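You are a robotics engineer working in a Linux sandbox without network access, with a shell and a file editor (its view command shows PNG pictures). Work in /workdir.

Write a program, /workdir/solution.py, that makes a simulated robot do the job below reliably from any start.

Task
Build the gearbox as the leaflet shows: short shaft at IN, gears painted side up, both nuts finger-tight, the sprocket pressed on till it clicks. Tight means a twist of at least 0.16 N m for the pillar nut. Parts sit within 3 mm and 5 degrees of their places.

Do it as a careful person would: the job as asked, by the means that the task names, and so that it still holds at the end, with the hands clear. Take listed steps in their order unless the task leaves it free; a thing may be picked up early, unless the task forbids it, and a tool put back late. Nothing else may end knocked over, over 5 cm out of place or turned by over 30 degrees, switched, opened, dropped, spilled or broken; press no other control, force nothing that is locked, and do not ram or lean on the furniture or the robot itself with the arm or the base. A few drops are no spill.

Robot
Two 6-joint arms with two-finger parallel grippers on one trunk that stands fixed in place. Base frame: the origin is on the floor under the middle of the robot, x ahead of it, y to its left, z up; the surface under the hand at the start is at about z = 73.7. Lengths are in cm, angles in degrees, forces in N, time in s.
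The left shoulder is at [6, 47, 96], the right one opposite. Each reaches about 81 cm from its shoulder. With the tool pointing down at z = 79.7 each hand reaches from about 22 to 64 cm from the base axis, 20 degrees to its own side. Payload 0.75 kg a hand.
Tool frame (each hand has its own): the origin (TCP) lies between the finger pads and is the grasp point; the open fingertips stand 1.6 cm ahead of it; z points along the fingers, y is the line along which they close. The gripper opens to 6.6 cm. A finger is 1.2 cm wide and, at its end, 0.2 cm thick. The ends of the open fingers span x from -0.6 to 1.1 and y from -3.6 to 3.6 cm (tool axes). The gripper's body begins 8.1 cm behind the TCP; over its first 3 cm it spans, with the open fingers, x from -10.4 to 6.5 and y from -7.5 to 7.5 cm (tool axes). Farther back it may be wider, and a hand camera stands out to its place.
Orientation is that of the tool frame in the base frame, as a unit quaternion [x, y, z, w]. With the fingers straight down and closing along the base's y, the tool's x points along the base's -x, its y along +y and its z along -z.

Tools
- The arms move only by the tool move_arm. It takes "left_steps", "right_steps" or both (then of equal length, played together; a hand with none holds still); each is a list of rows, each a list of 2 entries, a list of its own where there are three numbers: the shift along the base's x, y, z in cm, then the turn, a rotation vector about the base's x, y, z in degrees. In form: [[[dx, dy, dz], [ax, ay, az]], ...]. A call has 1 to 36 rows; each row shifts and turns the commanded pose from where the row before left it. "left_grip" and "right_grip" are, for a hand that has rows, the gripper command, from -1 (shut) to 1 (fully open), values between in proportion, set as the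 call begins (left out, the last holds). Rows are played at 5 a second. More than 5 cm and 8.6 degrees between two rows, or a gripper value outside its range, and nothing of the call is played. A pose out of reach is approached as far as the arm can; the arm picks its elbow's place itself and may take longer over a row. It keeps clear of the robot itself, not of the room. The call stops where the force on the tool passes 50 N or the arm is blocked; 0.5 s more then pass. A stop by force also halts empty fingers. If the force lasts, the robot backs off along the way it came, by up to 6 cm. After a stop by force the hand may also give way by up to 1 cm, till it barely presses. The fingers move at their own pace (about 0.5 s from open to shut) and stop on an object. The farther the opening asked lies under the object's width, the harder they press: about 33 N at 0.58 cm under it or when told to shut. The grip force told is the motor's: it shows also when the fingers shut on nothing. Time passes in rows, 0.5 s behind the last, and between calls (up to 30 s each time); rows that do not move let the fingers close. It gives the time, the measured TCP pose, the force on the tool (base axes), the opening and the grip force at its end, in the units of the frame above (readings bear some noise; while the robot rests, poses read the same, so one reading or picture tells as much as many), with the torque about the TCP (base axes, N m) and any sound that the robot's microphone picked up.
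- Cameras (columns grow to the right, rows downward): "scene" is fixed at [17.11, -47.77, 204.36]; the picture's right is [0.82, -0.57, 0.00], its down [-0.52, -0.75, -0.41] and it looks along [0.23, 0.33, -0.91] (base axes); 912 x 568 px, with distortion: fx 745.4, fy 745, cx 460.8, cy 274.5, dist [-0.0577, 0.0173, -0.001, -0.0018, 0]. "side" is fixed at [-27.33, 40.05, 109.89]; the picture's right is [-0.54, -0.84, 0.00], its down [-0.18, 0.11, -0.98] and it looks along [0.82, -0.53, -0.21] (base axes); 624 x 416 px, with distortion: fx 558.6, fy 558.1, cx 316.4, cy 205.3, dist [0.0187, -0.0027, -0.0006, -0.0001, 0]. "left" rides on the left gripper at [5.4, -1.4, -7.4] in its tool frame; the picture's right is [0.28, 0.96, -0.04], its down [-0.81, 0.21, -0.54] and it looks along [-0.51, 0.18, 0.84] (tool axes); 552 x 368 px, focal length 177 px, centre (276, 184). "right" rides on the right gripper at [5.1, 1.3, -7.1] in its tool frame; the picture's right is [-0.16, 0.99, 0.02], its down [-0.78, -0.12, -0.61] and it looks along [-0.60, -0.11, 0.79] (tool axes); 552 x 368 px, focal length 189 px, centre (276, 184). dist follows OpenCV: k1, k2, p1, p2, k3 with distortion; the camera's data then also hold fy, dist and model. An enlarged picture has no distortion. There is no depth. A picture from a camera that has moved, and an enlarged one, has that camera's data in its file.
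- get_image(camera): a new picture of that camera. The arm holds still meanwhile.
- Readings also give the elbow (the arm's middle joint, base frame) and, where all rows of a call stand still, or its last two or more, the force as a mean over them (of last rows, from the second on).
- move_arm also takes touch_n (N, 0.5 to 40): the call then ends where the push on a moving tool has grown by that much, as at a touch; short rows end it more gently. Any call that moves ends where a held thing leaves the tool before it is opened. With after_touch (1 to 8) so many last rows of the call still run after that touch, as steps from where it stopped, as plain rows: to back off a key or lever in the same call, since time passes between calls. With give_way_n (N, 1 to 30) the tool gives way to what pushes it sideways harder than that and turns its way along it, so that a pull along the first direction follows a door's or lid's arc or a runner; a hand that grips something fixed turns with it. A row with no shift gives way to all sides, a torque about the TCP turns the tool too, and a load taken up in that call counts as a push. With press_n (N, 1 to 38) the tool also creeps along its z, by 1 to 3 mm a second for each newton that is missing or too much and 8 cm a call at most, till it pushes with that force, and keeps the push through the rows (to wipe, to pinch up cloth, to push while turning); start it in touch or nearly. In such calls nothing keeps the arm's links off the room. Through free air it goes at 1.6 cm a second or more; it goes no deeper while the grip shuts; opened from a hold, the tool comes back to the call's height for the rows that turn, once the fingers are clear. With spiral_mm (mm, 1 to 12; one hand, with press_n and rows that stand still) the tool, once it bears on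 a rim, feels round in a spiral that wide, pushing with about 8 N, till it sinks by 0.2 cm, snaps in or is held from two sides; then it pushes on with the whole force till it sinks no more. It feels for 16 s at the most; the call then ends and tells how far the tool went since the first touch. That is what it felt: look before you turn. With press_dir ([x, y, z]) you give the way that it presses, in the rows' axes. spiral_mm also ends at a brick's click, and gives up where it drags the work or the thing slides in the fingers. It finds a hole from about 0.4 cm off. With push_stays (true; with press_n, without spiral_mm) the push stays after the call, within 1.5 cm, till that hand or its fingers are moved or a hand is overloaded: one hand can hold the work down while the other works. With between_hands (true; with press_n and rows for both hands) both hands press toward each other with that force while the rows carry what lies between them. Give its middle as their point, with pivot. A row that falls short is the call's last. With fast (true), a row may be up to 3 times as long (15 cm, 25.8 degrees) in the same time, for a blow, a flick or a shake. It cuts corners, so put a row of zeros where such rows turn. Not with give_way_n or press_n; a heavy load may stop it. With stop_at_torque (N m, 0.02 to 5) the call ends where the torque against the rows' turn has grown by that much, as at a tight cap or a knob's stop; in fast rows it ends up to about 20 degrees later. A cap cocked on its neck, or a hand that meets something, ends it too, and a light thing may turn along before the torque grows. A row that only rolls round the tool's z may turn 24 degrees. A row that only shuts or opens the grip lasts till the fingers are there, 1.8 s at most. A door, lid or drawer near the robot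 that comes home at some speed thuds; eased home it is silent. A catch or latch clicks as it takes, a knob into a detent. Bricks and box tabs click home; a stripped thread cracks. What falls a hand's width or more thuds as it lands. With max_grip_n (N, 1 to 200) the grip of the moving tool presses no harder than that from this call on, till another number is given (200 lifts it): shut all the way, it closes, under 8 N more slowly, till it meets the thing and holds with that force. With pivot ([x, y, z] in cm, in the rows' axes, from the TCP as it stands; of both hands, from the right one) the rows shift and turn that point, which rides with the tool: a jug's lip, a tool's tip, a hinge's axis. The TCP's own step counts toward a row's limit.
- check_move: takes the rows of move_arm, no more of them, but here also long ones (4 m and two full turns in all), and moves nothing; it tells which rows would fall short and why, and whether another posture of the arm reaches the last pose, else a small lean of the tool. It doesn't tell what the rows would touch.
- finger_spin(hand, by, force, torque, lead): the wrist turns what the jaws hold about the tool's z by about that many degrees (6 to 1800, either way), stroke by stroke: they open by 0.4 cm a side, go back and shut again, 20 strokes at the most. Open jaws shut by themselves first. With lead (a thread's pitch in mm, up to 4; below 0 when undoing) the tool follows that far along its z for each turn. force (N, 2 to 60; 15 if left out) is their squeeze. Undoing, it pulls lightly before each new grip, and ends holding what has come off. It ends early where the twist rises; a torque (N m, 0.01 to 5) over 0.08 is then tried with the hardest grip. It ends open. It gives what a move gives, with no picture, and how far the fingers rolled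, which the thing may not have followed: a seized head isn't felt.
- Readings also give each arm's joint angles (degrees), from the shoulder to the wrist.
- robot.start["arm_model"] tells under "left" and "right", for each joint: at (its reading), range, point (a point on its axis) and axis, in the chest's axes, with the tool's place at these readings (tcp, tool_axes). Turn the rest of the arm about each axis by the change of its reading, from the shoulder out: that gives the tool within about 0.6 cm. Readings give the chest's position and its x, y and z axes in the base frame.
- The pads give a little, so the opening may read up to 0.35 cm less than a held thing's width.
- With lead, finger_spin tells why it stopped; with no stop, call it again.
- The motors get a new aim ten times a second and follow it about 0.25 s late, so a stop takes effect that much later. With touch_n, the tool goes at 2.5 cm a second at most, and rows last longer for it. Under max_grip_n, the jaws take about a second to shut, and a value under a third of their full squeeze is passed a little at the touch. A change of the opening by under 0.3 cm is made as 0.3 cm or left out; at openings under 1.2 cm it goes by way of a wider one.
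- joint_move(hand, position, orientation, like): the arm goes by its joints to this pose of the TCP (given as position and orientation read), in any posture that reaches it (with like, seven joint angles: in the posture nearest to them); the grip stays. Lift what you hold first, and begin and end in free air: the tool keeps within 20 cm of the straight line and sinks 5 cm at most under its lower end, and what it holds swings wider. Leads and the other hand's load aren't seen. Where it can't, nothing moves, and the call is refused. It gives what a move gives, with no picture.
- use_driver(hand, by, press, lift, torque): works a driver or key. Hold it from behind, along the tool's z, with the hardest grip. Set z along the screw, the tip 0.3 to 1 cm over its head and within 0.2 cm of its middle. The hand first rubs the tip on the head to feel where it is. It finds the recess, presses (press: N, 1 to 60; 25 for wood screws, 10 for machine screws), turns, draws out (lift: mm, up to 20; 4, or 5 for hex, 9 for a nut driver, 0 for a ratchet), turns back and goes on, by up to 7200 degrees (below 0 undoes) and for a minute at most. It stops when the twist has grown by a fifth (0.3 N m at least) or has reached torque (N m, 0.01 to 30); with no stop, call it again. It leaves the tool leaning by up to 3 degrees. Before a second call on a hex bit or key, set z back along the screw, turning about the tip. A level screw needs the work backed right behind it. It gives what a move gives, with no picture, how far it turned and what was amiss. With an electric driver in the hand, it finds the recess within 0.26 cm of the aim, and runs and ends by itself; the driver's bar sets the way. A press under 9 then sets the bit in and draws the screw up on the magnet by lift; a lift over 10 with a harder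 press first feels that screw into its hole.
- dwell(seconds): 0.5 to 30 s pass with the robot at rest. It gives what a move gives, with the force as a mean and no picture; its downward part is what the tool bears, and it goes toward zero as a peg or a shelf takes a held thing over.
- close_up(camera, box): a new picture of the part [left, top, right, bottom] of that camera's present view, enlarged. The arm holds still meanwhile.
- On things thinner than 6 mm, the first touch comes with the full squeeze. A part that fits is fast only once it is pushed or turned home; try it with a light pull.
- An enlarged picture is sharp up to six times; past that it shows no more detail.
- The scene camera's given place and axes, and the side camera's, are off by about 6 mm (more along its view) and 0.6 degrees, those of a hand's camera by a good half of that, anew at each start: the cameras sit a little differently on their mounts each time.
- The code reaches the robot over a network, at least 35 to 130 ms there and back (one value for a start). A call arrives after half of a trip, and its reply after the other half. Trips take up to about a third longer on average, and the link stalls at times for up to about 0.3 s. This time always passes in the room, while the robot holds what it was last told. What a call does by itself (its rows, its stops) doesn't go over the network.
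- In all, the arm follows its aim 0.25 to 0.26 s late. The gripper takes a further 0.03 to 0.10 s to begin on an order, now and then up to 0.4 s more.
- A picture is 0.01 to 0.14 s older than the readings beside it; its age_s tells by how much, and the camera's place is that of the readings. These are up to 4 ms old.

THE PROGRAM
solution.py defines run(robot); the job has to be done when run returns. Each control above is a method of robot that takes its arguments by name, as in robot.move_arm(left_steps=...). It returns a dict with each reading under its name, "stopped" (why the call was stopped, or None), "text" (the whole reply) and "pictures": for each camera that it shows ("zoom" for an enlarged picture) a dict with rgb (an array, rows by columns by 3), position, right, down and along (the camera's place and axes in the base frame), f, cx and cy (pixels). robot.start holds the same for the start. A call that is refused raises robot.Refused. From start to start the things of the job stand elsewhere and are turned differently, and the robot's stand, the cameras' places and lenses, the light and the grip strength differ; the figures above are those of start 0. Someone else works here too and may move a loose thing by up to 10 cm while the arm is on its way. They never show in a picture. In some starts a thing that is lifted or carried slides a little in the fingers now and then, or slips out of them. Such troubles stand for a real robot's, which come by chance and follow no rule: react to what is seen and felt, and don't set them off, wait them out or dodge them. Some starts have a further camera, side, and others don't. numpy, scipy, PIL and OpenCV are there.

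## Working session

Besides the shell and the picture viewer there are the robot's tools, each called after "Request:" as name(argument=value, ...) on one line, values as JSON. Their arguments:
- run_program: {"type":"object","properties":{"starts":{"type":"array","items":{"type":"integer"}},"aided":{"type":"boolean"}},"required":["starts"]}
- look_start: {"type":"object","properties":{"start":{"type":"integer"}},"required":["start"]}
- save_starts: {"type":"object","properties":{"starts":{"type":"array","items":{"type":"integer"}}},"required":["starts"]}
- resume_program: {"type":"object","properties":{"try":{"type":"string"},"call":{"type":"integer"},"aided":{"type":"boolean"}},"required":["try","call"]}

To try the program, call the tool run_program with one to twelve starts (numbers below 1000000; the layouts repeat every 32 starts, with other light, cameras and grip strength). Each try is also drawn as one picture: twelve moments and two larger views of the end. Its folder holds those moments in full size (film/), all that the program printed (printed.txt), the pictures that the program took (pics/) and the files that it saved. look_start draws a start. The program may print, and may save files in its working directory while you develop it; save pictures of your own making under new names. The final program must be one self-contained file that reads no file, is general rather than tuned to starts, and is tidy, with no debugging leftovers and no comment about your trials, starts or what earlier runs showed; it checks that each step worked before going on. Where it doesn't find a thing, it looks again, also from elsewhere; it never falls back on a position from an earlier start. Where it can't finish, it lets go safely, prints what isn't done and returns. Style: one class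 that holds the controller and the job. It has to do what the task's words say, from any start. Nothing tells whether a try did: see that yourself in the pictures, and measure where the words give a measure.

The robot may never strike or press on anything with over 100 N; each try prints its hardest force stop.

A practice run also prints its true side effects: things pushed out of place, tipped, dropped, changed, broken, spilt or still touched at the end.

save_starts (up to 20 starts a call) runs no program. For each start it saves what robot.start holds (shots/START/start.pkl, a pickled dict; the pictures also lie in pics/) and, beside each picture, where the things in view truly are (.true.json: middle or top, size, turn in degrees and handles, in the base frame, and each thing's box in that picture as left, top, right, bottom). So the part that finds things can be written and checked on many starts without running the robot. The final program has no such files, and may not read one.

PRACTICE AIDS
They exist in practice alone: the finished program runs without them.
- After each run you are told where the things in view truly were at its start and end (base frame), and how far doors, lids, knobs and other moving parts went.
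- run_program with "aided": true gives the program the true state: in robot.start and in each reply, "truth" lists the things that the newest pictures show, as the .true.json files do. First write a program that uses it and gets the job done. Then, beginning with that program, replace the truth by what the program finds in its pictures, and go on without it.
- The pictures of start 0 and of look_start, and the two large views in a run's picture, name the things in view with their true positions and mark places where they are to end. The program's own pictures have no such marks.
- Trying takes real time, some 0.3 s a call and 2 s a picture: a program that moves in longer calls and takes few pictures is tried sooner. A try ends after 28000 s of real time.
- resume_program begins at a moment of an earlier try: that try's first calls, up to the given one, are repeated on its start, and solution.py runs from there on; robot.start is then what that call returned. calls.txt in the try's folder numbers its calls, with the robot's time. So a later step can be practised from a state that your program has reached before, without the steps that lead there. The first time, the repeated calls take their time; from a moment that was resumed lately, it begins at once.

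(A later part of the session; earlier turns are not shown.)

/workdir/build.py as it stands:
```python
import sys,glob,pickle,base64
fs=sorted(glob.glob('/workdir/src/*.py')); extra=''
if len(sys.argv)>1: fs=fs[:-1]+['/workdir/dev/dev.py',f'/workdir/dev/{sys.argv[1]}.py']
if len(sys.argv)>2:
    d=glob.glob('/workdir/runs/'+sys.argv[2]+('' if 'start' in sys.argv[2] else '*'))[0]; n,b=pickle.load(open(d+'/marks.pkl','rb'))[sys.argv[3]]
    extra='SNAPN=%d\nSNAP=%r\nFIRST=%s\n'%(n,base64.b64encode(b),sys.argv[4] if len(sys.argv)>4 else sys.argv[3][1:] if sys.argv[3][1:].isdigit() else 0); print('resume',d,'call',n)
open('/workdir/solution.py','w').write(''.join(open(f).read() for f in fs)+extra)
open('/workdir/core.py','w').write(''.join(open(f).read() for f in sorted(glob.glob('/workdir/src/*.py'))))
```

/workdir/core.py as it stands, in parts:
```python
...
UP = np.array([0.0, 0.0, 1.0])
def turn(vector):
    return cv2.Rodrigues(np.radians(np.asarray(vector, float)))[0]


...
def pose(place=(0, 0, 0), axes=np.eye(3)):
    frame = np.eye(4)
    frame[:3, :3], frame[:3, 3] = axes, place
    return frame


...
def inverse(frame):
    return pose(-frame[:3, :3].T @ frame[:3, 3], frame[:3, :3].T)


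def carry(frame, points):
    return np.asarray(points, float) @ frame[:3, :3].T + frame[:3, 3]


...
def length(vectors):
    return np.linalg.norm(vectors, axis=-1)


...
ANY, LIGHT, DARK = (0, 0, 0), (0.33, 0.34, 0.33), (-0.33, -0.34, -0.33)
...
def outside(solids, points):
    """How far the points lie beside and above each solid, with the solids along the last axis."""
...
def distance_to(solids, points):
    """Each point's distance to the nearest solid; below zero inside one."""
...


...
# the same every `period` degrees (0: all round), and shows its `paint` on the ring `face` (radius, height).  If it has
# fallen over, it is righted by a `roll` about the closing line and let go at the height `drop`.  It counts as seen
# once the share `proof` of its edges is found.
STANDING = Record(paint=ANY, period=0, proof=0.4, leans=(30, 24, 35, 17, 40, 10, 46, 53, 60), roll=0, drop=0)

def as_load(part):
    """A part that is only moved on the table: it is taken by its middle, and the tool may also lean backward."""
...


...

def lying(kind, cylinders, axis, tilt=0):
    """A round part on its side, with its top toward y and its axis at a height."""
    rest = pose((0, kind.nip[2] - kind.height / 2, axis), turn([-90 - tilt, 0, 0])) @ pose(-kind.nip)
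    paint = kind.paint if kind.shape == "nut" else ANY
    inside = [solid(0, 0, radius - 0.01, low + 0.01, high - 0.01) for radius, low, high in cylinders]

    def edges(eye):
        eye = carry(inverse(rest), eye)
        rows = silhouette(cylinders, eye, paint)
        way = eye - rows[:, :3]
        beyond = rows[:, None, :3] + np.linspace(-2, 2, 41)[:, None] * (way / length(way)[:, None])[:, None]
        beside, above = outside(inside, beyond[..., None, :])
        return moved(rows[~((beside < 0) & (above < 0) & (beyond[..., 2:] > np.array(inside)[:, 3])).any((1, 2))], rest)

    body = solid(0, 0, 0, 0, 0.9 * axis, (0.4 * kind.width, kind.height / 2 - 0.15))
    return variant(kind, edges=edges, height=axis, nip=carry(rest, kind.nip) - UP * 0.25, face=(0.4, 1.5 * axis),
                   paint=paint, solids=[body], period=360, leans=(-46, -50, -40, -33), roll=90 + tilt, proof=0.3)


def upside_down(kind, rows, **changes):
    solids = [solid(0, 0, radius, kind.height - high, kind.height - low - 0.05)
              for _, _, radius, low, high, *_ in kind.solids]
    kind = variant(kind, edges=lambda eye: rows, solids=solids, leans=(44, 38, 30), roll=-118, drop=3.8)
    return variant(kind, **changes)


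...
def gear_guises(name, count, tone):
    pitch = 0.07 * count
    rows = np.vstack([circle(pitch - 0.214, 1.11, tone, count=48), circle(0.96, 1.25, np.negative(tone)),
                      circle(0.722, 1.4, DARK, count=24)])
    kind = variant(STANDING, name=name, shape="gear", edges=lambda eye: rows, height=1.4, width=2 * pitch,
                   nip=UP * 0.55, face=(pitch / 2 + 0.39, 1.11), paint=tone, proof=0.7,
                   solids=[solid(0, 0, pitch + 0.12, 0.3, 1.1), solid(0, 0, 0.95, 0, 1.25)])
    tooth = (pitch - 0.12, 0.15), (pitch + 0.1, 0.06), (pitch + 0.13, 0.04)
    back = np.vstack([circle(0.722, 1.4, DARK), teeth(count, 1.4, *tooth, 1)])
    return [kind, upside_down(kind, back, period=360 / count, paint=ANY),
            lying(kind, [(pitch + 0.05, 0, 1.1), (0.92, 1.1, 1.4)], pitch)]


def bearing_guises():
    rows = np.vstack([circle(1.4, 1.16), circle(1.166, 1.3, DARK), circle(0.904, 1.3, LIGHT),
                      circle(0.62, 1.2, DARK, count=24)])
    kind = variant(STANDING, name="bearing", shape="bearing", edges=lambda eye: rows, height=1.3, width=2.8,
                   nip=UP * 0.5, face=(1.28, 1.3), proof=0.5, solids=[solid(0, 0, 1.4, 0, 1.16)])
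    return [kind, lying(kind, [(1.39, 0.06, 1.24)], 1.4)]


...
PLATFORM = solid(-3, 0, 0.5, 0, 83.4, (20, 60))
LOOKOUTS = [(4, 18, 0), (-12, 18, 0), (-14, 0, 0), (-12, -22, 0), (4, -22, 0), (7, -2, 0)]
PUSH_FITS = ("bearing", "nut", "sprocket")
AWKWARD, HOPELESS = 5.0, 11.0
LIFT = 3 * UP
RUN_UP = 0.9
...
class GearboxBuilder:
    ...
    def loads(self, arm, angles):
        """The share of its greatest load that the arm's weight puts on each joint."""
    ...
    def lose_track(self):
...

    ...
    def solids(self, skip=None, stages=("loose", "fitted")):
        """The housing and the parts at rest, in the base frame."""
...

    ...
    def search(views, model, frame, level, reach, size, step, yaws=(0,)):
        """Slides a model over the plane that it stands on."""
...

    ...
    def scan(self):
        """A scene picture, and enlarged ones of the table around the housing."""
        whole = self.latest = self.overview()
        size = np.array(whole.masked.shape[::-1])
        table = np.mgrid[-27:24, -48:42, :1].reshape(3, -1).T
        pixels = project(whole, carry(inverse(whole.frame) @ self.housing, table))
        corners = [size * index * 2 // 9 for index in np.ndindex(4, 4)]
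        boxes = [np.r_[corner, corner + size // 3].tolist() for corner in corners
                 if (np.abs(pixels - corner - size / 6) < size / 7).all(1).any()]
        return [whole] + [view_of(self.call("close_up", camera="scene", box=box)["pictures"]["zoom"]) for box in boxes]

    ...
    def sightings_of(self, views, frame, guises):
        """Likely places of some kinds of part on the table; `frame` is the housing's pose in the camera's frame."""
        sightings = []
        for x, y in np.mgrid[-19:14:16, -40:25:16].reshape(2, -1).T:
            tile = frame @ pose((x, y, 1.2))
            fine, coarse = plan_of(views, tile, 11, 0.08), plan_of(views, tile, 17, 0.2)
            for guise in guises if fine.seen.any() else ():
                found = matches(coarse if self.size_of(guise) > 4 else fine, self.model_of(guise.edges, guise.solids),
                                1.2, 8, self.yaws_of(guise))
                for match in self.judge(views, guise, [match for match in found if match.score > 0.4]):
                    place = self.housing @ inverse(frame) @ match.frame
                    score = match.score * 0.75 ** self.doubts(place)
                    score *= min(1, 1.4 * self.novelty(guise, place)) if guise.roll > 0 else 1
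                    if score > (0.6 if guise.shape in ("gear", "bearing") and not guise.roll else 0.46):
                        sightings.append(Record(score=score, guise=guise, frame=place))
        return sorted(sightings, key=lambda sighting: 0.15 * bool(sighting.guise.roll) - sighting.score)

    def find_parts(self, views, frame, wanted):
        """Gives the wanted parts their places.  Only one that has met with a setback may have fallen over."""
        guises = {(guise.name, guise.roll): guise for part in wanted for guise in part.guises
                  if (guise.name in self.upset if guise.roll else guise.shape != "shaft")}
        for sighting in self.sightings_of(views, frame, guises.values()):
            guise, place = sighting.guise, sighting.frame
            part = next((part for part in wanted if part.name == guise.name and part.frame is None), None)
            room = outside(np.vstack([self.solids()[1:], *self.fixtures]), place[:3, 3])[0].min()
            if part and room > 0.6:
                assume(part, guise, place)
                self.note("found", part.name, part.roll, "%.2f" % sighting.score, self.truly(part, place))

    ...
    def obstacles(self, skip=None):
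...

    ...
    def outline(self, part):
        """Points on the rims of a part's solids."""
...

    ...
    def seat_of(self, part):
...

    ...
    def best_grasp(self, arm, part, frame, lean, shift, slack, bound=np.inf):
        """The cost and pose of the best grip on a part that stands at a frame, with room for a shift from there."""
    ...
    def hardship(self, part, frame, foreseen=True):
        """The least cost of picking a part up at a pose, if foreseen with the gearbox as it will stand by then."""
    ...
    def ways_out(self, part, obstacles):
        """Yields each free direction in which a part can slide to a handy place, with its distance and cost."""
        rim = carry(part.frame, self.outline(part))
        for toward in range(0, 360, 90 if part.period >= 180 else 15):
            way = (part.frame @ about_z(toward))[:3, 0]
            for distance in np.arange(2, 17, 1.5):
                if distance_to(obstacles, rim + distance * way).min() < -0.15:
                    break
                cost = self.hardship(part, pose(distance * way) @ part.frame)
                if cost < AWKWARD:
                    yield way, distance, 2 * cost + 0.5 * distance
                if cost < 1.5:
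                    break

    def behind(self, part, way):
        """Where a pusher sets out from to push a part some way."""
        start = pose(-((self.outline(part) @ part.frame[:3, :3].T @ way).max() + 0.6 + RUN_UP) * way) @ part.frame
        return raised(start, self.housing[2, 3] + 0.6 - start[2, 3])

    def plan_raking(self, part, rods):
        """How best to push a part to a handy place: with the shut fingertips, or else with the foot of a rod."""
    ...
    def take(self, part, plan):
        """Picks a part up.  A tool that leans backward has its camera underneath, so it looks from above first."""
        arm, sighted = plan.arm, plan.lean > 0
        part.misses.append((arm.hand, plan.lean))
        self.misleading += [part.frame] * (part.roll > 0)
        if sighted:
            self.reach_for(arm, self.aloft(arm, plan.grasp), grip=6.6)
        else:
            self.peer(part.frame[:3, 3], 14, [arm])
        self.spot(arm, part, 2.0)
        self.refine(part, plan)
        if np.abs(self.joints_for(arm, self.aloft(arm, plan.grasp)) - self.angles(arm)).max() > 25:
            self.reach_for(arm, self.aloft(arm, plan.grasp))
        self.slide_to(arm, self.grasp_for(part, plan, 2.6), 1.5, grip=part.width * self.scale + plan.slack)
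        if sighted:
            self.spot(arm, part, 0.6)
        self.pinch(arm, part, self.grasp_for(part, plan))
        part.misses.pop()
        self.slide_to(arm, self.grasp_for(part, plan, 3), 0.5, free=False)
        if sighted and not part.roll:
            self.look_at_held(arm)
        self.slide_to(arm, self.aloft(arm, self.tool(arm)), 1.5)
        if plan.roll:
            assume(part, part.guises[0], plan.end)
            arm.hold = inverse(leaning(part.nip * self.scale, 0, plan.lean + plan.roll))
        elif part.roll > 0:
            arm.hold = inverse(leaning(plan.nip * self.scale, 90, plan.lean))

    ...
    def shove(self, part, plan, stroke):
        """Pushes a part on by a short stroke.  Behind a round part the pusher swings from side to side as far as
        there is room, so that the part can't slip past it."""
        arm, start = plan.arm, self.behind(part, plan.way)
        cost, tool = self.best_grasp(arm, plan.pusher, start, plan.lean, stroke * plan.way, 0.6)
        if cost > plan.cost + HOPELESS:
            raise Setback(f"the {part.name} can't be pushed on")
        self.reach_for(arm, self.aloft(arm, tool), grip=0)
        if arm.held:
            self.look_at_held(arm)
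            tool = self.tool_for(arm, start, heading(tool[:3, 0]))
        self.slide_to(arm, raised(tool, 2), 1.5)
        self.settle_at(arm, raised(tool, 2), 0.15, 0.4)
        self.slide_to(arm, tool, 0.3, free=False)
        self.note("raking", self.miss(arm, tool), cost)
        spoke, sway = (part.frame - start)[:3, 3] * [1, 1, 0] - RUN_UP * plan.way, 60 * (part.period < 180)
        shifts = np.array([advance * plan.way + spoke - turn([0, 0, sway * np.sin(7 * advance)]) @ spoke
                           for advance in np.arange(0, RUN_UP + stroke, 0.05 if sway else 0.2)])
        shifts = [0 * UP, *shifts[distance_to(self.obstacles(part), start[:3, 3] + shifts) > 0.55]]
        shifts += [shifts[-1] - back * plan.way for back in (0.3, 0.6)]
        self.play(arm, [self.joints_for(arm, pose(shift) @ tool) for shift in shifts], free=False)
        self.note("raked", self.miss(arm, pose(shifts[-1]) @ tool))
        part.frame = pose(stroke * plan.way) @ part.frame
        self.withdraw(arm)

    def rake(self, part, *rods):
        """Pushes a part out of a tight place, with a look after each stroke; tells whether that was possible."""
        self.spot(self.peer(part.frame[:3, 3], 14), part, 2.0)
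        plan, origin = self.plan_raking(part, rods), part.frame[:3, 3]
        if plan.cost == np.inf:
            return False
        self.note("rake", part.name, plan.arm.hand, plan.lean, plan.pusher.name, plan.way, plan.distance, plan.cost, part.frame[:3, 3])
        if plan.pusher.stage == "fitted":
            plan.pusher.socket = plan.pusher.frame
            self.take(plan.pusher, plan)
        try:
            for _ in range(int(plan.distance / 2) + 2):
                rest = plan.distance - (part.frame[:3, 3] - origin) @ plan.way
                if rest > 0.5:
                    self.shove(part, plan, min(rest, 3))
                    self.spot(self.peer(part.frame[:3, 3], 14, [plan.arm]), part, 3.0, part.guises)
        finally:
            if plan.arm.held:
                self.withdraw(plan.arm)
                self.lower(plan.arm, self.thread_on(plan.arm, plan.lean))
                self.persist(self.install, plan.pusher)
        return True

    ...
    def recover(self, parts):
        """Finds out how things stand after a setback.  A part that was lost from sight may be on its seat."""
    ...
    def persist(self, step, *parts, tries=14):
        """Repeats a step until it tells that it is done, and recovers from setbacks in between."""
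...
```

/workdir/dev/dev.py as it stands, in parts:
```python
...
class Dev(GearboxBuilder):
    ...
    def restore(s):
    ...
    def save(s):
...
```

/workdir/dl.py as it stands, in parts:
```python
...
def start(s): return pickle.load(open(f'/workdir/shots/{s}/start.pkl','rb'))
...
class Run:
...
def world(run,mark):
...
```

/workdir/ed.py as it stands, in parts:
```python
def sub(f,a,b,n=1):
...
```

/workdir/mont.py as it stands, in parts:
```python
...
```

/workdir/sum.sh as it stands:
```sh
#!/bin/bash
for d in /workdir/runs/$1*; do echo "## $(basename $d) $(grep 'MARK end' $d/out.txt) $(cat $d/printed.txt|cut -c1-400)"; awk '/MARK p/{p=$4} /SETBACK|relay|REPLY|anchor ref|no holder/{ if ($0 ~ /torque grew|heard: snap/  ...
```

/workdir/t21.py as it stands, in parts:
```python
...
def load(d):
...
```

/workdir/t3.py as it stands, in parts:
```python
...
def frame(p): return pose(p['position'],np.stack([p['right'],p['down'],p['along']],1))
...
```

```bash
cd /workdir && cat > /tmp/e.py <<'E'
import sys; sys.path.insert(0,'/workdir')
from ed import *
sub('30','''It counts as seen
# once the share `proof` of its edges is found.
STANDING = Record(paint=ANY, period=0, proof=0.4, leans=(30, 24, 35, 17, 40, 10, 46, 53, 60), roll=0, drop=0)''','''A place where the
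# share `hint` of its edges shows is worth a closer look, and there it counts as seen with the share `proof`.
STANDING = Record(paint=ANY, period=0, hint=0.46, proof=0.4, leans=(30, 24, 35, 17, 40, 10, 46, 53, 60), roll=0, drop=0)''')
sub('30','def lying(kind, cylinders, axis, tilt=0):','def lying(kind, cylinders, axis, tilt=0, hint=0.46):')
sub('30','''roll=90 + tilt, proof=0.3)''','''roll=90 + tilt,
                   hint=hint, proof=hint - 0.16)''')
sub('30','roll=-118, drop=3.8)','roll=-118, drop=3.8, hint=0.46)')
sub('30','paint=tone, proof=0.7,','paint=tone, hint=0.6, proof=0.7,')
sub('30','(0.92, 1.1, 1.4)], pitch)]','(0.92, 1.1, 1.4)], pitch, hint=0.6)]')
sub('30','face=(1.28, 1.3), proof=0.5,','face=(1.28, 1.3), hint=0.6, proof=0.5,')
sub('47','''if score > (0.6 if guise.shape in ("gear", "bearing") and not guise.roll else 0.46):''','if score > guise.hint:')
sub('47','np.mgrid[-19:14:16, -40:25:16]','np.mgrid[-24:25:16, -44:37:16]')
sub('47','np.mgrid[-27:24, -48:42, :1]','np.mgrid[-30:30, -50:44, :1]')
sub('47','''            room = outside(np.vstack([self.solids()[1:], *self.fixtures]), place[:3, 3])[0].min()
''','''            fixtures = self.fixtures if sighting.score < 0.85 else []
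            room = outside(np.vstack([self.solids()[1:], *fixtures]), place[:3, 3])[0].min()
''')
sub('40','(4, -22, 0), (7, -2, 0)]','(4, -22, 0), (7, -2, 0), (18, 26, 0), (15, -32, 0)]')
E
python3 /tmp/e.py; python3 build.py full; cat t25.py; cat > t51.py <<'E'
import glob,pickle,re,numpy as np
np.set_printoptions(precision=1,suppress=True)
NM={'bearing':'ball bearing','plate':'bearing plate','nut':'pillar nut','sprocket':'chain sprocket'}
for d in sorted(glob.glob('runs/0[2-9]*')):
    try: L=open(d+'/out.txt').read().split('\n'); st,log=pickle.load(open(d+'/log.pkl','rb'))
    except: continue
    name=None
    for l in L:
        m=re.search(r'(=====|relay) (.*) (left|right)',l)
        if m: name=m.group(2)
        if 'REPLY' in l and 'left the tool' in l:
            n=int(l.split()[0]); h='left' if 'left hand' in l else 'right'; i=[k for k,e in enumerate(log) if e.get('n')==n][0]
            P=np.array(log[i]['state'][h+'_position']); nm=NM.get(name,name)
            j=max(k for k in range(i) if log[k].get('args',{}).get(h+'_grip')==-1); G=np.array(log[j]['state'][h+'_position'])
            T=[t for e in log[i+1:i+25] for t in e.get('truth') or [] if t['name']==nm]
            t=min(T[::-1],key=lambda t:round(np.linalg.norm(t['centre'][:2]-P[:2])/3)) if T else None
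            print(d[5:],name,'moved',P-G,'->',t and (t['centre']-np.r_[P[:2],G[2]],t['tilt']))
E
python3 t51.py
```

```text
from t21 import *
ims=[]
for d in sys.argv[1:] or ['007_start0']+['008_start%d'%k for k in(1,5,8,10,14,18)]:
    r,g,views,T=load('/workdir/runs/'+d); t=time.time(); out=[]; g.note=lambda *a:out.append(' '.join(map(str,a[1:])).replace(' gear',''))
    g.truly=lambda p,F:'%.1f'%min([length(F[:2,3]-q['centre'][:2]) for q in T if q['name']==NM.get(p.name,p.name)]+[99])
    g.find_housing(views); g.find_holder(views,g.scene); g.find_leaflet(views); t1=time.time(); g.find_parts(views,g.scene,g.parts); t2=time.time(); g.find_clutter(views)
    print(d,'%.0f %.0f'%(t1-t,t2-t1),[g.truly(p,p.frame) for p in g.parts[:2] if p.frame is not None],' | '.join(out),len(g.clutter))
    pl=plan_of(views,g.scene@pose([-2,-10,0]),(26,42),.14); im=pl.image.copy(); P=carry(g.housing@pose([-2,-10,0]),pl.grid)
    for S,c in((np.vstack([g.solids(),*g.fixtures]),(0,255,0)),(g.clutter,(255,0,0))):
        if len(S): im[abs(np.min([outside(s[None],P[...,None,:])[0][...,0] for s in S],0))<.09]=c
    ims.append(im[::-1,::-1,::-1].astype(np.uint8))
mont(ims[-6:],3,'tmp/a.png')
022_start5 small red gear moved [ 0.1 -0.   2.6] -> (array([-0.6,  0.8, -1.3]), 0)
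023_start12 nut moved [-10.4  13.9  13.4] -> (array([-0.1, -1.2,  8.5]), 0)
023_start14 plate moved [-0.2  0.1  7.8] -> (array([-0.7, -0.3, -1.5]), 0)
023_start2 bearing moved [17. 11.  7.] -> (array([-1.2,  1.9,  5.7]), 1)
023_start9 large red gear moved [-0.3 -0.2  2.8] -> (array([-0.8,  0.8, -1.1]), 0)
023_start9 small yellow gear moved [-0.2 -0.  11.1] -> (array([ 3.2,  1.6, -1.3]), 180)
024_start14 large yellow gear moved [0.1 0.4 8.6] -> (array([ 0.5, -0.6, -0.8]), 0)
024_start2 small red gear moved [ 0.  -0.   9.6] -> (array([-3.6, -2.6, -1.3]), 0)
024_start4 nut moved [ 0.9 -0.6  0. ] -> (array([-0.8,  0. , -1.9]), 0)
024_start6 nut moved [-1.8  1.5  0.4] -> (array([ 1.7, -0.8, -0.8]), 0)
024_start6 nut moved [-1.6  1.4  0.5] -> (array([ 1.6, -0.9, -0.7]), 0)
024_start6 nut moved [-1.7  1.3  0.4] -> (array([ 1.6, -0.6, -0.8]), 0)
024_start6 nut moved [-1.7  1.6  0.5] -> (array([ 1.6, -0.9, -0.6]), 0)
024_start6 nut moved [-1.8  1.4  0.6] -> (array([ 1.7, -0.7, -0.9]), 0)
026_start17 large red gear moved [-0.   0.1 10.1] -> (array([-1.2, -0.2, -1. ]), 0)
029_start34 small yellow gear moved [-0.3  0.3 12.2] -> (array([ 0. , -1.6, -1.3]), 0)
029_start38 long shaft moved [-0.  0.  3.] -> (array([ 0.1, -1.1, -4.2]), 0)
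029_start38 long shaft moved [-0.1 -0.   3.1] -> (array([ 0.1, -1. , -4.2]), 0)
029_start38 sprocket moved [-0.3 -0.3  8.7] -> (array([ 0.2,  0.7, -1.2]), 0)
029_start39 large blue gear moved [-0.1 -0.   8.1] -> (array([ 1.5,  0.3, -0.8]), 0)
029_start40 large red gear moved [ 3.2  2.  14.9] -> None
029_start43 large yellow gear moved [-0.   0.   7.9] -> (array([-0.8, -0.7, -1.3]), 0)
032_start29 long shaft moved [-0.  -0.1  2.8] -> (array([ 0.2,  1.3, -4.3]), 0)
035_start14 long shaft moved [-0.4  0.2  8.4] -> (array([ 3.9, -7.7, -9.4]), 93)
038_start14 bearing moved [-0.3  0.2 10.8] -> (array([-1.8, -2.2, -1.7]), 0)
038_start29 small yellow gear moved [ 0.  -0.1  2.4] -> (array([-1. ,  0.2, -1.4]), 0)
038_start30 small blue gear moved [-0.1  0.   8.9] -> (array([-0.8, -0.8, -1.3]), 0)
038_start4 nut moved [ 0.9 -0.7  0.1] -> (array([-0.6,  0.1, -1.6]), 0)
038_start61 large blue gear moved [ 4.  -2.  13.3] -> (array([-31.4,  19.2, -60.4]), 180)
```

```bash
cd /workdir && ./sum.sh 029_start40 6; grep -A6 "left the tool" runs/029_start40/out.txt | grep -E "seen" | cut -c1-150; cat > dev/cock1.py <<'E'
def run(robot):
    x=Dev(robot)
    try:
        x.restore(); x.lose_track(); x.busy=x.arms[0]; a,b=x.parts[:2]; a.frame,a.stage=x.seat_of(a),'fitted'; b.frame=None; b.stage='loose'; x.arms[0].held=None
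        x.novelty=lambda *a:0.7
        x.recover([b]); x.persist(x.install,b,tries=5)
    except Exception: traceback.print_exc()
    x.save()
E
python3 build.py cock1 032_start30 prep; sed -n '106,112p' runs/030_start30/calls.txt | cut -c1-200
```

```text
## 029_start40 1023 p302 MARK end t=1852 
   p2 128 p69 relay small red gear left 30 0 1.0 [32.04 -4.9  73.84]
   p3 193 p93 REPLY stopped in row 20 (right hand): the held thing left the tool ['heard: thud']
   p3 220 p111 relay large red gear right 44 -118 10.7 [40.48 -0.43 77.7 ]
   p5 304 p145 SETBACK the small yellow gear is not where it was
   p10 512 p229 relay plate left 30 0 0.9 [33.13  0.98 73.93]
   p12 840 p263 relay nut left 30 0 1.2 [33.12  0.99 73.95]
199 p95 seen large red gear 0.13 91 [ 0.   -0.17 -0.04] TRUE [-14.2  -3.1  -3.2] y101 t174
resume /workdir/runs/032_start30 call 68
106 200.9 s move_arm
107 202.5 s move_arm
108 203.5 s move_arm
109 204.5 s joint_move
110 206.7 s move_arm
111 206.8 s get_image
112 206.9 s close_up
```

Request:
resume_program(try="030_start30", call=110, aided=true)

```text
start 30: the program ran to its end; ended at 307 s after 59 calls; force stops 0; side effects: none; picture: runs/039_start30/film.png
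truly, at the start (base frame, cm): short shaft middle [53.9, 29.9, 78.5], turned -90.0 degrees; long shaft middle [53.9, 24.7, 79.3], turned -90.0 degrees; small red gear middle [47.3, -17.6, 74.9], turned 170.0 degrees; large red gear middle [37.9, 6.3, 74.9], turned -42.0 degrees; large yellow gear middle [41.6, -21.1, 74.9], turned -154.0 degrees; small yellow gear middle [50.7, 35.3, 74.9], turned 15.0 degrees; small blue gear middle [55.8, 20.0, 74.9], turned 38.0 degrees; large blue gear middle [56.2, -9.6, 74.9], turned -117.0 degrees; ball bearing middle [55.6, 1.6, 74.9], turned -56.0 degrees; ball bearing middle [34.5, -7.1, 74.9], turned -28.0 degrees; bearing plate middle [28.5, 20.5, 74.8], turned 81.0 degrees; pillar nut middle [35.1, 16.4, 74.9], turned 47.0 degrees; pillar nut middle [34.1, 32.2, 74.9], turned 105.0 degrees; chain sprocket middle [45.0, 29.3, 75.0], turned -74.0 degrees; oil pipe middle [31.8, -30.7, 77.4], turned -90.0 degrees; tappet bucket middle [47.7, -25.6, 75.6], turned -92.0 degrees
truly, at the end (base frame, cm): short shaft middle [46.9, 10.8, 79.1], turned -101.0 degrees; long shaft middle [46.9, 6.9, 79.8], turned -144.0 degrees; small red gear middle [47.3, -17.6, 74.9], turned 170.0 degrees; large red gear middle [37.9, 6.3, 74.9], turned -42.0 degrees; large yellow gear middle [41.6, -21.1, 74.9], turned -154.0 degrees; small yellow gear middle [50.7, 35.3, 74.9], turned 15.0 degrees; small blue gear middle [55.8, 20.0, 74.9], turned 38.0 degrees; large blue gear middle [56.2, -9.6, 74.9], turned -117.0 degrees; ball bearing middle [55.6, 1.6, 74.9], turned -56.0 degrees; ball bearing middle [34.5, -7.1, 74.9], turned -28.0 degrees; bearing plate middle [28.5, 20.5, 74.8], turned 81.0 degrees; pillar nut middle [35.1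, 16.4, 74.9], turned 47.0 degrees; pillar nut middle [34.1, 32.2, 74.9], turned 105.0 degrees; chain sprocket middle [45.0, 29.3, 75.0], turned -74.0 degrees; gearbox leaflet middle [74.6, 7.8, 88.5], turned -84.0 degrees; tappet bucket middle [47.7, -25.6, 75.6], turned -92.0 degrees
```

```bash
cd /workdir && cat runs/039_start30/printed.txt; grep -v -E "housing (left|right)|learn|travel|found" runs/039_start30/out.txt | cut -c1-170 | head -40
```

```text
71 p3 MARK safe71 t=206
75 p5 seen long shaft 0.09 115 [ 0.18  0.2  -0.1 ] TRUE [ 8.5 17.3  0.8] y-104 t28
94 p19 MARK p1 t=227
98 p21 in socket 0.87 119 [ 5.54 27.57 -0.01] [-0.21  0.16  1.59]
98 p21 ===== long shaft left 30 0.9
101 p23 spot long shaft 0 0.76 0.89 113 [54.07 24.73 75.93] [ 0.05 -0.11  0.01]
101 p23 refine 0.48 30 [0.   0.   8.35] 1.20
104 p25 spot long shaft 0 0.76 0.83 101 [54.12 24.73 75.94] [0.05 0.   0.01]
108 p25 at grasp [ 0.    0.02 -0.08] [-0.   -0.02 -0.   -0.16 -0.15  0.15]
109 p25 gripped 0.99 1.11
112 p27 hold 0.78 0.78 148 [-0.07  0.   -0.05] [-0.01  0.2  -0.17] [-0.09  0.26 -0.09] TRUE [-0.4  0.1  0.2] y-104 t28
117 p29 hold 0.78 0.78 148 [-0.01  0.    0.02] [0.02 0.1  0.23] [0.1  0.13 0.1 ] TRUE [-0.4  0.   0.2] y-144 t0
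120 p31 hold 0.80 0.80 148 [-0.  0.  0.] [0.   0.03 0.  ] [0.   0.03 0.  ] TRUE [-0.4  0.   0.1] y-144 t0
120 p31 lined [-0.05  0.    0.5 ] [-0.28 -0.2   0.03]
121 p31 entered [-0.03  0.   -0.94] TRUE [-0.3  0.   0.2] y-144 t0
122 p31 down [-0.06  0.01  0.04]
127 p33 seen long shaft 0.81 113 [-0.05 -0.02  0.  ] TRUE [-0.3  0.   0.2] y-144 t0
127 p33 MARK end t=307
127 p33 wall 112.90 cpu 47.02 {'close_up': 10, 'get_image': 4, 'joint_move': 1, 'move_arm': 51}
```

```bash
cd /workdir; cat > t52.py <<'E'
import glob,pickle,re,numpy as np,dl,core
from core import *
np.set_printoptions(precision=0,suppress=True)
NM={'bearing':'ball bearing','plate':'bearing plate','nut':'pillar nut','sprocket':'chain sprocket'}
n=0
for d in sorted(glob.glob('runs/0[2-9]*')):
    if d[5:8] in('025','028'): continue
    try: L=open(d+'/out.txt').read().split('\n'); st,log=pickle.load(open(d+'/log.pkl','rb')); H=pickle.loads(pickle.load(open(d+'/marks.pkl','rb'))['end'][1])['rest']['housing']
    except: continue
    n+=len(log)>500; seen=set()
    for l in L:
        m=re.search(r'SETBACK the (.*) is not where',l)
        if m and m.group(1) not in seen:
            seen.add(m.group(1)); k=int(l.split()[0]); nm=NM.get(m.group(1),m.group(1))
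            T=[(e['n'],np.array(t['centre'])) for e in log for t in e.get('truth') or [] if t['name']==nm and e['n']<k+15]
            if T: print(d[5:],nm,carry(inverse(H),T[0][1])[:2],carry(inverse(H),T[-1][1])[:2],'base',T[-1][1][:2],'reach',round(min(length(T[-1][1][:2]-[6,s]) for s in(47,-47))))
print(n)
E
python3 t52.py
```

```text
020_start0 large red gear [-16.  -7.] [-22. -15.] base [ 33. -20.] reach 38
022_start0 large yellow gear [-6. 15.] [-4. 25.] base [46. 22.] reach 48
023_start1 ball bearing [-8. 20.] [-0.  2.] base [ 49. -17.] reach 52
023_start11 large blue gear [-19. -11.] [-15. -20.] base [ 33. -14.] reach 43
023_start12 small red gear [-19.  -8.] [-14.  -1.] base [30. 12.] reach 42
023_start14 small blue gear [-7. 21.] [-16.  23.] base [41. 28.] reach 40
023_start2 ball bearing [  8. -25.] [ -7. -28.] base [ 44. -18.] reach 48
024_start13 ball bearing [  3. -20.] [-13.  27.] base [37. 16.] reach 43
024_start2 small red gear [-17.  23.] [-16.  25.] base [27. 34.] reach 25
024_start4 ball bearing [-19.  22.] [-5. 19.] base [44. 16.] reach 49
024_start7 small blue gear [-17.  13.] [-22.  18.] base [25. 20.] reach 33
024_start8 large blue gear [  2. -28.] [ -3. -19.] base [ 44. -26.] reach 44
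026_start15 large blue gear [-5. 14.] [-1. 18.] base [46.  7.] reach 57
026_start16 large blue gear [ -3. -18.] [ -9. -20.] base [ 44. -27.] reach 43
026_start17 ball bearing [ 1. 21.] [-23. -16.] base [31. -6.] reach 48
026_start9 large yellow gear [ -2. -27.] [  2. -35.] base [ 45. -38.] reach 40
029_start33 ball bearing [-8. 20.] [  2. -17.] base [ 47. -36.] reach 43
029_start38 large blue gear [  1. -20.] [ -1. -15.] base [ 50. -13.] reach 56
029_start40 small yellow gear [ -4. -18.] [  1. -21.] base [ 47. -30.] reach 45
029_start43 ball bearing [-14.  22.] [ -0. -29.] base [ 50. -20.] reach 52
029_start44 ball bearing [6. 9.] [-20. -21.] base [26. -9.] reach 43
036_start14 pillar nut [-20.  20.] [ 9. -1.] base [61.  0.] reach 72
038_start12 large yellow gear [-12. -29.] [ -6. -28.] base [ 41. -14.] reach 48
038_start14 pillar nut [-20.  20.] [7. 1.] base [59.  3.] reach 69
038_start15 large yellow gear [9. 7.] [10.  2.] base [58. -8.] reach 65
038_start24 large red gear [17. 23.] [23. 23.] base [60. 38.] reach 55
038_start46 small red gear [-2. 14.] [ 1. 20.] base [57. 22.] reach 56
038_start61 large blue gear [-10.   2.] [-38.  15.] base [7. 9.] reach 38
54
```

```bash
cd /workdir && cat > t53.py <<'E'
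import dl,core,numpy as np,sys,time,pickle
from core import *
L=pickle.load(open('tmp/layouts.pkl','rb')); L[14]=('026_start14','p0'); L[7]=('023_start7','p0'); L[24]=('038_start24','p0')
rng=np.random.default_rng(int(sys.argv[1])); n=0; hard=[]
for s in sorted(L)[int(sys.argv[1])%2::2]:
  r,g=dl.world(*L[s])
  for k,p in enumerate(g.parts[:10]):
    F=p.frame
    for rep in range(6 if k>1 and F is not None else 0):
      for _ in range(99):
        G=pose(turn([0,0,rng.uniform(0,360)])[:,0]*rng.uniform(4,10))@F; rim=carry(G,g.outline(p))
        if outside(np.vstack([g.obstacles(p),g.clutter]),rim[:,None])[0].min()>1 and carry(inverse(g.housing),rim)[:,0].min()>-24.5: break
      else: continue
      p.frame=G; n+=1; h=g.hardship(p,G)
      if h>=HOPELESS:
        a=g.plan_raking(p,()); c=min(g.best_grasp(arm,as_load(p),G,l,LIFT,.8)[0] for arm in g.able for l in as_load(p).leans)
        print(s,p.name,(inverse(g.housing)@G)[:2,3].round(),G[:2,3].round(),'reach %.0f'%min(length((G[:3,3]-a.shoulder)[:2]) for a in g.arms),'grasp %.0f rake %.0f'%(c,a.cost),flush=True); hard.append((s,k,G))
    p.frame,p.stage=g.seat_of(p),'fitted'
print(n,len(hard)); pickle.dump(hard,open('tmp/hard%s.pkl'%sys.argv[1],'wb'))
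E
(timeout 560 python3 t53.py 0 & timeout 560 python3 t53.py 1; wait)
```

```text
0 small red gear [10.  5.] [62.  4.] reach 70 grasp 25 rake inf
3 large blue gear [10. -5.] [64. -9.] reach 69 grasp 29 rake inf
3 large blue gear [10. -5.] [64. -8.] reach 70 grasp 24 rake inf
3 large blue gear [11. -1.] [65. -4.] reach 73 grasp inf rake inf
3 large blue gear [11. -2.] [65. -5.] reach 72 grasp inf rake inf
8 bearing [ 14. -36.] [ 57. -46.] reach 51 grasp 52 rake 175
7 bearing [11. -2.] [59.  2.] reach 70 grasp 13 rake 63
17 small red gear [ 8. -9.] [61.  5.] reach 70 grasp 74 rake inf
8 bearing [ 13. -39.] [ 56. -49.] reach 50 grasp 9 rake 74
17 small red gear [ 13. -15.] [66. -1.] reach 76 grasp inf rake inf
8 bearing [ 11. -36.] [ 55. -46.] reach 49 grasp 11 rake 35
19 bearing [13. -1.] [64. -4.] reach 72 grasp 24 rake inf
19 bearing [10. -0.] [60. -4.] reach 70 grasp 63 rake inf
8 bearing [ 16. -37.] [ 59. -48.] reach 53 grasp 83 rake inf
19 bearing [10. -0.] [60. -3.] reach 70 grasp 73 rake inf
10 small yellow gear [9. 3.] [57.  3.] reach 67 grasp 17 rake 158
575 10
10 small yellow gear [ 9. -0.] [57.  1.] reach 69 grasp 41 rake inf
10 small yellow gear [9. 3.] [57.  4.] reach 67 grasp 7 rake 29
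10 bearing [ 8. -2.] [56. -2.] reach 68 grasp 73 rake inf
14 small yellow gear [ 8. -0.] [60.  1.] reach 71 grasp inf rake inf
14 small yellow gear [11. -2.] [62. -1.] reach 73 grasp 73 rake inf
14 small yellow gear [ 9. -1.] [61.  1.] reach 72 grasp inf rake inf
14 small yellow gear [10. -3.] [62. -2.] reach 72 grasp 52 rake inf
576 13
```

```bash
cd /workdir && for s in 14 46 26; do echo == $s; grep -E "rak|spot nut 0|SETBACK|relay|MARK p2" runs/038_start$s/out.txt | grep -v -E "raked|raking" | sed '/MARK p2/q' | cut -c1-130; done; grep -E " hold " runs/038_start14/out.txt | sed -n '7,22p' | cut -c1-170
```

```text
== 14
134 p72 spot nut 0 0.95 1.00 96 [59.18  5.28 74.16] [-0.13  0.06  0.07]
134 p72 rake nut left 46 long shaft [-0.2  -0.98  0.  ] 14.00 24.68 [59.18  5.28 74.16]
161 p82 spot nut 0 0.60 0.94 98 [59.13  5.42 74.19] [0.55 3.08 0.03]
172 p86 spot nut 0 0.89 0.96 98 [59.12  5.48 74.22] [0.59 2.99 0.03]
184 p90 spot nut 0 0.93 0.93 97 [58.56  3.08 74.26] [0.05 0.54 0.05]
196 p94 spot nut 0 0.43 0.98 95 [58.7   3.24 74.28] [0.75 3.09 0.01]
208 p98 spot nut 0 0.21 0.14 98 [58.68  3.28 74.27] [ 0.57  2.98 -0.01]
225 p104 SETBACK the nut is not where it was
248 p121 spot nut 0 0.95 0.97 97 [58.63  3.65 74.32] [-0.11  0.04  0.07]
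248 p121 rake nut left 35 long shaft [ 0.2   0.98 -0.  ] 6.50 20.66 [58.63  3.65 74.32]
274 p131 spot nut 0 0.95 0.98 92 [59.43  6.61 74.24] [ 0.18  0.03 -0.08]
285 p135 spot nut 0 0.95 0.98 96 [59.89  9.29 74.2 ] [-0.15 -0.26 -0.04]
296 p139 spot nut 0 0.96 0.99 93 [59.98  9.69 74.21] [-0.05 -0.3   0.01]
311 p145 relay nut left 40 0 13.7 [31.08 -4.72 74.17]
314 p147 spot nut 0 0.95 0.97 98 [59.99  9.71 74.17] [ 0.01  0.01 -0.04]
317 p149 spot nut 0 0.95 0.89 95 [60.    9.65 74.17] [ 0.01 -0.05 -0.  ]
337 p151 MARK p2 t=606
== 46
136 p73 spot nut 0 0.96 0.99 98 [59.21  5.21 74.01] [ 0.02 -0.04  0.02]
136 p73 rake nut left 46 long shaft [-0.2  -0.98  0.  ] 14.00 25.13 [59.21  5.21 74.01]
162 p83 spot nut 0 0.95 0.99 97 [58.66  2.77 74.04] [0.06 0.5  0.03]
173 p87 spot nut 0 0.95 1.00 96 [58.28  0.58 74.09] [0.22 0.75 0.04]
186 p91 spot nut 0 0.94 1.00 98 [58.42 -0.04 74.09] [ 0.74  2.32 -0.  ]
198 p95 spot nut 0 0.95 1.00 97 [57.85 -2.37 74.1 ] [0.04 0.6  0.01]
211 p99 spot nut 0 0.94 0.96 97 [57.18 -4.34 74.14] [-0.07  0.97  0.04]
225 p103 spot nut 0 0.94 1.00 98 [57.15 -4.73 74.2 ] [0.58 2.55 0.06]
238 p107 spot nut 0 0.94 0.97 97 [56.7  -6.51 74.21] [0.15 1.16 0.01]
251 p111 spot nut 0 0.95 0.99 96 [56.49 -7.83 74.22] [0.21 0.66 0.01]
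263 p115 spot nut 0 0.96 1.00 96 [56.51 -7.8  74.22] [ 0.16  0.7  -0.01]
281 p121 MARK p2 t=463
== 26
139 p71 spot nut 0 0.95 1.00 98 [62.53 -4.14 73.81] [-0.04  0.01 -0.08]
139 p71 rake nut right 40 long shaft [ 0.16 -0.99 -0.  ] 8.00 17.03 [62.53 -4.14 73.81]
167 p81 spot nut 0 0.94 0.99 97 [63.4  -6.81 73.85] [0.38 0.29 0.03]
179 p85 spot nut 0 0.95 0.99 96 [64.4  -9.63 73.86] [0.51 0.14 0.02]
190 p89 spot nut 0 0.93 1.00 97 [ 66.22 -11.47  73.89] [1.45 0.41 0.03]
210 p95 MARK p2 t=398
148 p78 hold 0.40 0.75 77 [-0.76  0.01  0.88] [-0.38  0.5  -0.71] [-0.38  0.5  -0.71] TRUE [ 0.2 -0.7  0. ] y-115 t1
152 p80 hold 0.80 0.86 81 [-0.01  0.    0.01] [-0.01 -0.01 -0.25] [ 0.46 -2.13  0.82] TRUE [ 0.3 -0.8  0.1] y-114 t3
161 p82 hold 0.33 0.53 59 [-0.18  0.09  0.3 ] [ -1.07 -18.51  -1.79] [ -1.07 -18.51  -1.79] TRUE [ 1.4 -1.8 -0.3] y-94 t11
164 p84 hold 0.31 0.61 75 [ 0.17 -0.11 -0.54] [ 1.02 13.65  2.86] [ 1.02 13.65  2.86] TRUE [ 0.4 -1.5 -0.2] y-115 t5
172 p86 hold 0.43 0.48 44 [-0.06  0.01 -0.  ] [ 0.   -0.01  0.03] [ -1.35 -13.26  -3.05] TRUE [ 0.7 -1.3 -0.4] y-94 t10
175 p88 hold 0.64 0.91 68 [0.   0.02 0.29] [1.   9.06 2.13] [1.   9.06 2.13] TRUE [ 0.1 -0.6  0.1] y-115 t5
184 p90 hold 0.73 0.48 45 [-0.    0.    0.02] [ 0.01 -0.    0.26] [ -0.   -14.97  -0.1 ] TRUE [ 0.2 -0.6  0.1] y-94 t11
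187 p92 hold 0.90 0.90 68 [ 0.01 -0.01 -0.02] [0.02 0.03 0.44] [0.24 0.11 0.36] TRUE [ 0.1 -0.6  0.1] y-85 t5
196 p94 hold 0.58 0.80 46 [ 0.   -0.    0.01] [0.23 5.02 0.34] [0.23 5.02 0.34] TRUE [ 0.1 -0.6  0. ] y-94 t6
199 p96 hold 0.88 0.88 67 [ 0.01 -0.01 -0.01] [0.02 0.05 0.43] [0.28 0.17 0.35] TRUE [ 0.1 -0.8  0.1] y-111 t11
208 p98 hold 0.76 0.76 46 [-0.    0.01 -0.01] [-0.    0.01  0.02] [0.53 3.99 0.75] TRUE [ 0.4 -0.9 -0. ] y-93 t5
213 p100 hold 0.74 0.89 65 [-0.   -0.01  0.04] [-0.56  3.99 -0.71] [-0.56  3.99 -0.71] TRUE [ 0.  -0.6 -0. ] y-118 t5
216 p102 hold 0.88 0.88 65 [-0. -0. -0.] [-0.    0.01 -0.05] [-0.44  0.21 -0.49] TRUE [-0.  -0.6 -0.1] y-117 t1
261 p127 hold 0.72 0.74 138 [-0.03 -0.02 -0.08] [0.07 0.12 1.19] [0.21 0.94 0.25] TRUE [ 0.1 -0.7 -0. ] y-116 t1
265 p129 hold 0.68 0.74 138 [ 0.01 -0.   -0.01] [-0.    0.04 -0.05] [-0.32  0.83 -0.41] TRUE [-0.  -0.7 -0.1] y-96 t1
274 p131 hold 0.62 0.62 95 [ 0.   -0.   -0.02] [ 0.   -0.    0.06] [ 0.13 -0.23  0.17] TRUE [ 0.2 -0.9  0.1] y-109 t2
```

```bash
cd /workdir && for s in 14 46; do grep -E "raked|raking" runs/038_start$s/out.txt | cut -d' ' -f1,3- | paste - - | cut -c1-130; done; grep -E " hold " runs/038_start46/out.txt | sed -n '8,24p' | cut -c1-170; python3 - <<'E'
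import dl,numpy as np
r=dl.Run('038_start14')
for e in r.log[152:158]:
    a=e['args']; s=np.array(a.get('left_steps',[[[0,0,0],[0,0,0]]])); print(e['n'],len(s),s[:,0].sum(0),np.ptp(s[:,0].cumsum(0),axis=0),e['state']['left_position'],e['state']['left_contact_force'])
E
```

```text
155 raking [-0.01 -0.05  0.  ] 1.10	157 raked [-0.15 -0.24 -0.13]
166 raking [-0.01 -0.07  0.13] 1.09	168 raked [ 0.05 -0.08 -0.13]
178 raking [ 0.01 -0.05  0.04] 1.09	180 raked [ 0.05 -0.13 -0.07]
190 raking [ 0.02 -0.19  0.14] 1.21	192 raked [ 0.03 -0.14 -0.05]
202 raking [ 0.08 -0.05  0.11] 1.16	204 raked [-0.05 -0.21  0.13]
268 raking [-0.03 -0.02  0.11] 0.74	270 raked [ 0.04  0.31 -0.11]
279 raking [-0.29  0.03 -0.39] 0.67	281 raked [-0.01  0.26 -0.23]
291 raking [ 0.07 -0.08  0.22] 0.58	292 raked [ 0.02  0.16 -0.27]
156 raking [-0.12 -0.08 -0.07] 1.11	158 raked [-0.19 -0.17 -0.02]
167 raking [-0.17 -0.16  0.15] 1.07	169 raked [-0.22 -0.14 -0.16]
180 raking [ 0.13 -0.09  0.23] 0.71	182 raked [0.57 0.05 0.71]
192 raking [-0.33  0.02 -0.35] 0.75	194 raked [-0.05 -0.08  0.01]
205 raking [-0.02  0.04 -0.16] 0.90	207 raked [0.15 0.08 0.01]
220 raking [0.01 0.1  0.04] 1.18	221 raked [0.74 0.37 0.55]
233 raking [-0.02 -0.2   0.08] 1.36	234 raked [0.08 0.01 0.07]
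246 raking [-0.21  0.05 -0.26] 1.93	247 raked [-0.16 -0.04 -0.01]
258 raking [ 0.02 -0.21  0.29] 2.00	259 raked [ 0.26 -0.11  0.03]
153 p81 hold 0.83 0.82 164 [ 0.01  0.   -0.01] [ 0.    0.13 -0.01] [-0.02  0.2  -0.03] TRUE [ 0.1 -0.6  0.3] y-117 t1
162 p83 hold 0.50 0.65 114 [ 0.01 -0.    0.  ] [0.21 0.24 0.4 ] [0.21 0.24 0.4 ] TRUE [ 0.1 -0.5  0.1] y-106 t14
165 p85 hold 0.78 0.78 164 [ 0.    0.   -0.01] [-0.   -0.03 -0.09] [-0.02 -0.08 -0.04] TRUE [ 0.  -0.6  0.1] y-92 t0
173 p87 hold 0.63 0.64 110 [ 0.   -0.01 -0.  ] [0.02 0.04 0.43] [ 0.07 -0.26 -0.03] TRUE [ 0.1 -0.6  0.1] y-97 t13
176 p89 hold 0.76 0.76 164 [-0.    0.01  0.  ] [-0.01 -0.04 -0.2 ] [-0.06 -0.08 -0.12] TRUE [ 0.1 -0.7  0.2] y-98 t0
186 p91 hold 0.43 0.61 77 [-0.28  0.06  0.47] [-0.02  0.17 -0.2 ] [-0.02  0.17 -0.2 ] TRUE [ 0.  -0.5  0.6] y-96 t13
189 p93 hold 0.76 0.77 164 [ 0.27 -0.06 -0.44] [ 0.01 -0.03  0.23] [ 0.09 -0.07  0.19] TRUE [ 0.1 -0.6  0. ] y-97 t1
198 p95 hold 0.46 0.63 76 [-0.31  0.06  0.56] [-0.   -0.57 -0.15] [-0.   -0.57 -0.15] TRUE [ 0.2 -0.5  0.7] y-96 t13
201 p97 hold 0.80 0.80 163 [ 0.3  -0.06 -0.55] [0.01 0.31 0.24] [0.06 0.52 0.07] TRUE [ 0.1 -0.6  0.2] y-92 t1
211 p99 hold 0.65 0.66 110 [ 0.02 -0.01 -0.04] [0.01 0.05 0.38] [-0.08  0.76 -0.14] TRUE [-0.  -0.6 -0. ] y-96 t13
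214 p101 hold 0.79 0.79 164 [ 0.    0.01 -0.  ] [-0.02  0.07 -0.45] [-0.18  0.15 -0.36] TRUE [ 0.2 -0.6  0.2] y-92 t1
225 p103 hold 0.72 0.72 113 [ 0.   -0.01 -0.01] [0.03 0.06 0.72] [0.07 0.91 0.12] TRUE [-0.  -0.6 -0.1] y-96 t13
228 p105 hold 0.80 0.80 162 [-0.    0.01  0.02] [-0.01  0.19 -0.25] [-0.15  0.39 -0.3 ] TRUE [ 0.1 -0.6  0.2] y-92 t1
238 p107 hold 0.71 0.71 109 [ 0.01 -0.01 -0.01] [0.01 0.04 0.29] [-0.12  0.69 -0.22] TRUE [ 0.  -0.6  0. ] y-96 t13
241 p109 hold 0.79 0.79 163 [-0.    0.01  0.01] [-0.02  0.05 -0.46] [-0.19  0.13 -0.37] TRUE [ 0.1 -0.7  0.1] y-97 t1
251 p111 hold 0.70 0.71 105 [-0.01  0.    0.03] [0.   0.02 0.02] [-0.22  0.57 -0.44] TRUE [-0.1 -0.4 -0. ] y-96 t14
254 p113 hold 0.82 0.82 164 [ 0.01 -0.   -0.02] [-0.01  0.05 -0.22] [-0.1   0.1  -0.18] TRUE [ 0.1 -0.6  0.2] y-97 t1
153 8 [  0.07  -0.54 -11.36] [ 0.36  0.4  11.45] [60.07, 8.58, 87.89] [1.9, -0.9, 2.6]
154 1 [ 0.04 -0.11  1.93] [0. 0. 0.] [59.85, 8.59, 87.69] [15.4, -7.1, -4.0]
155 7 [ 0.15  0.24 -3.76] [0.2  0.06 1.46] [59.84, 8.47, 85.79] [-1.9, 0.9, 2.6]
156 36 [ 0.03 -4.3   0.33] [1.7  4.46 1.8 ] [59.96, 4.49, 85.74] [-15.3, 8.5, 0.6]
157 8 [-0.53  1.55  1.56] [1.32 1.73 1.72] [58.95, 5.35, 85.66] [15.4, -9.3, -3.7]
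158 15 [-0.97 -0.27 11.34] [ 0.87  0.25 11.73] [58.56, 5.35, 98.6] [-16.5, 8.8, -3.2]
```

```bash
cd /workdir && cat > /tmp/e.py <<'E'
import sys; sys.path.insert(0,'/workdir')
from ed import *
sub('60','''        spoke, sway = (part.frame - start)[:3, 3] * [1, 1, 0] - RUN_UP * plan.way, 60 * (part.period < 180)
        shifts = np.array([advance * plan.way + spoke - turn([0, 0, sway * np.sin(7 * advance)]) @ spoke
                           for advance in np.arange(0, RUN_UP + stroke, 0.05 if sway else 0.2)])
        shifts = [0 * UP, *shifts[distance_to(self.obstacles(part), start[:3, 3] + shifts) > 0.55]]
''','''        spoke = (part.frame - start)[:3, 3] * [1, 1, 0] - RUN_UP * plan.way
        for sway in (55, 40, 25, 12) if part.period < 180 else (0,):
            shifts = [advance * plan.way + spoke - turn([0, 0, sway * np.sin(7 * advance)]) @ spoke
                      for advance in np.arange(0, RUN_UP + stroke, 0.05 if sway else 0.2)]
            if distance_to(self.obstacles(part), start[:3, 3] + shifts).min() > 0.55:
                break
''')
sub('60','min(rest, 3))','min(rest, 2.5))')
sub('60','int(plan.distance / 2) + 2','int(plan.distance / 1.5) + 2')
sub('60','''part.frame[:3, 3]
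        if plan.cost == np.inf:
            return False''','''part.frame[:3, 3]
        if plan.cost > 4 * HOPELESS:
            return False''')
sub('50','''                if cost < AWKWARD:
                    yield''','''                if cost < (AWKWARD + HOPELESS) / 2:
                    yield''')
sub('50','self.housing[2, 3] + 0.6 - start','self.housing[2, 3] + 0.7 - start')
E
python3 /tmp/e.py && python3 build.py full && (python3 t48.py 0 & python3 t48.py 1; wait); cat final.py; python3 final.py
```

```text
15 large yellow gear [10.  7.] 7 7 1
14 nut [7. 4.] 11 11 1
19 nut [  2. -24.] 9 9 9
29 plate [-19.   3.] 11 11 1
   rake 2.7 ('right', 30, 'plate', array([ 0.97, -0.26, -0.  ]), np.float64(2.0)) 0
   rake 23.1 ('left', 35, 'long shaft', array([0.2 , 0.98, 0.  ]), np.float64(5.0)) 22
26 nut [ 8. -4.] 11 11 1
   rake 16.8 ('right', 40, 'long shaft', array([ 0.16, -0.99,  0.  ]), np.float64(6.5)) 19
import glob,re,ast,sys
s=''.join(open(f).read() for f in sorted(glob.glob('/workdir/src/*.py')))
s=re.sub(r'^ *else:\n *self\.note\(.*\n','',s,flags=re.M); s=re.sub(r'^ *self\.note\(.*\n','',s,flags=re.M)
s=re.sub(r'    def (note|truly)\(.*\n +pass\n\n','',s); s=re.sub(r'\n{4,}','\n\n\n',s)
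t=ast.parse(s); open('/workdir/solution.py','w').write(s)
for n,l in enumerate(s.split('\n')):
    if len(l)>120 or l!=l.rstrip(): print(len(l),l)
W=re.findall(r'\w+',s)
for n in ast.walk(t):
    if isinstance(n,ast.FunctionDef):
        if W.count(n.name)<2 and n.name not in('run','__init__'): print('unused',n.name)
        N=[x for x in ast.walk(n) if isinstance(x,ast.Name)]; u={x.id for x in N if isinstance(x.ctx,ast.Store)}|{a.arg for a in n.args.args}; u-={x.id for x in N if isinstance(x.ctx,ast.Load)}|{'_'}
        if u: print(n.name,'unused',u)
print([w for w in set(W) if w.isupper() and len(w)>2 and W.count(w)<2],len(s.split('\n')),'lines')
['COLOR_RGB2HSV', 'INTER_LINEAR', 'BORDER_REPLICATE'] 1815 lines
```

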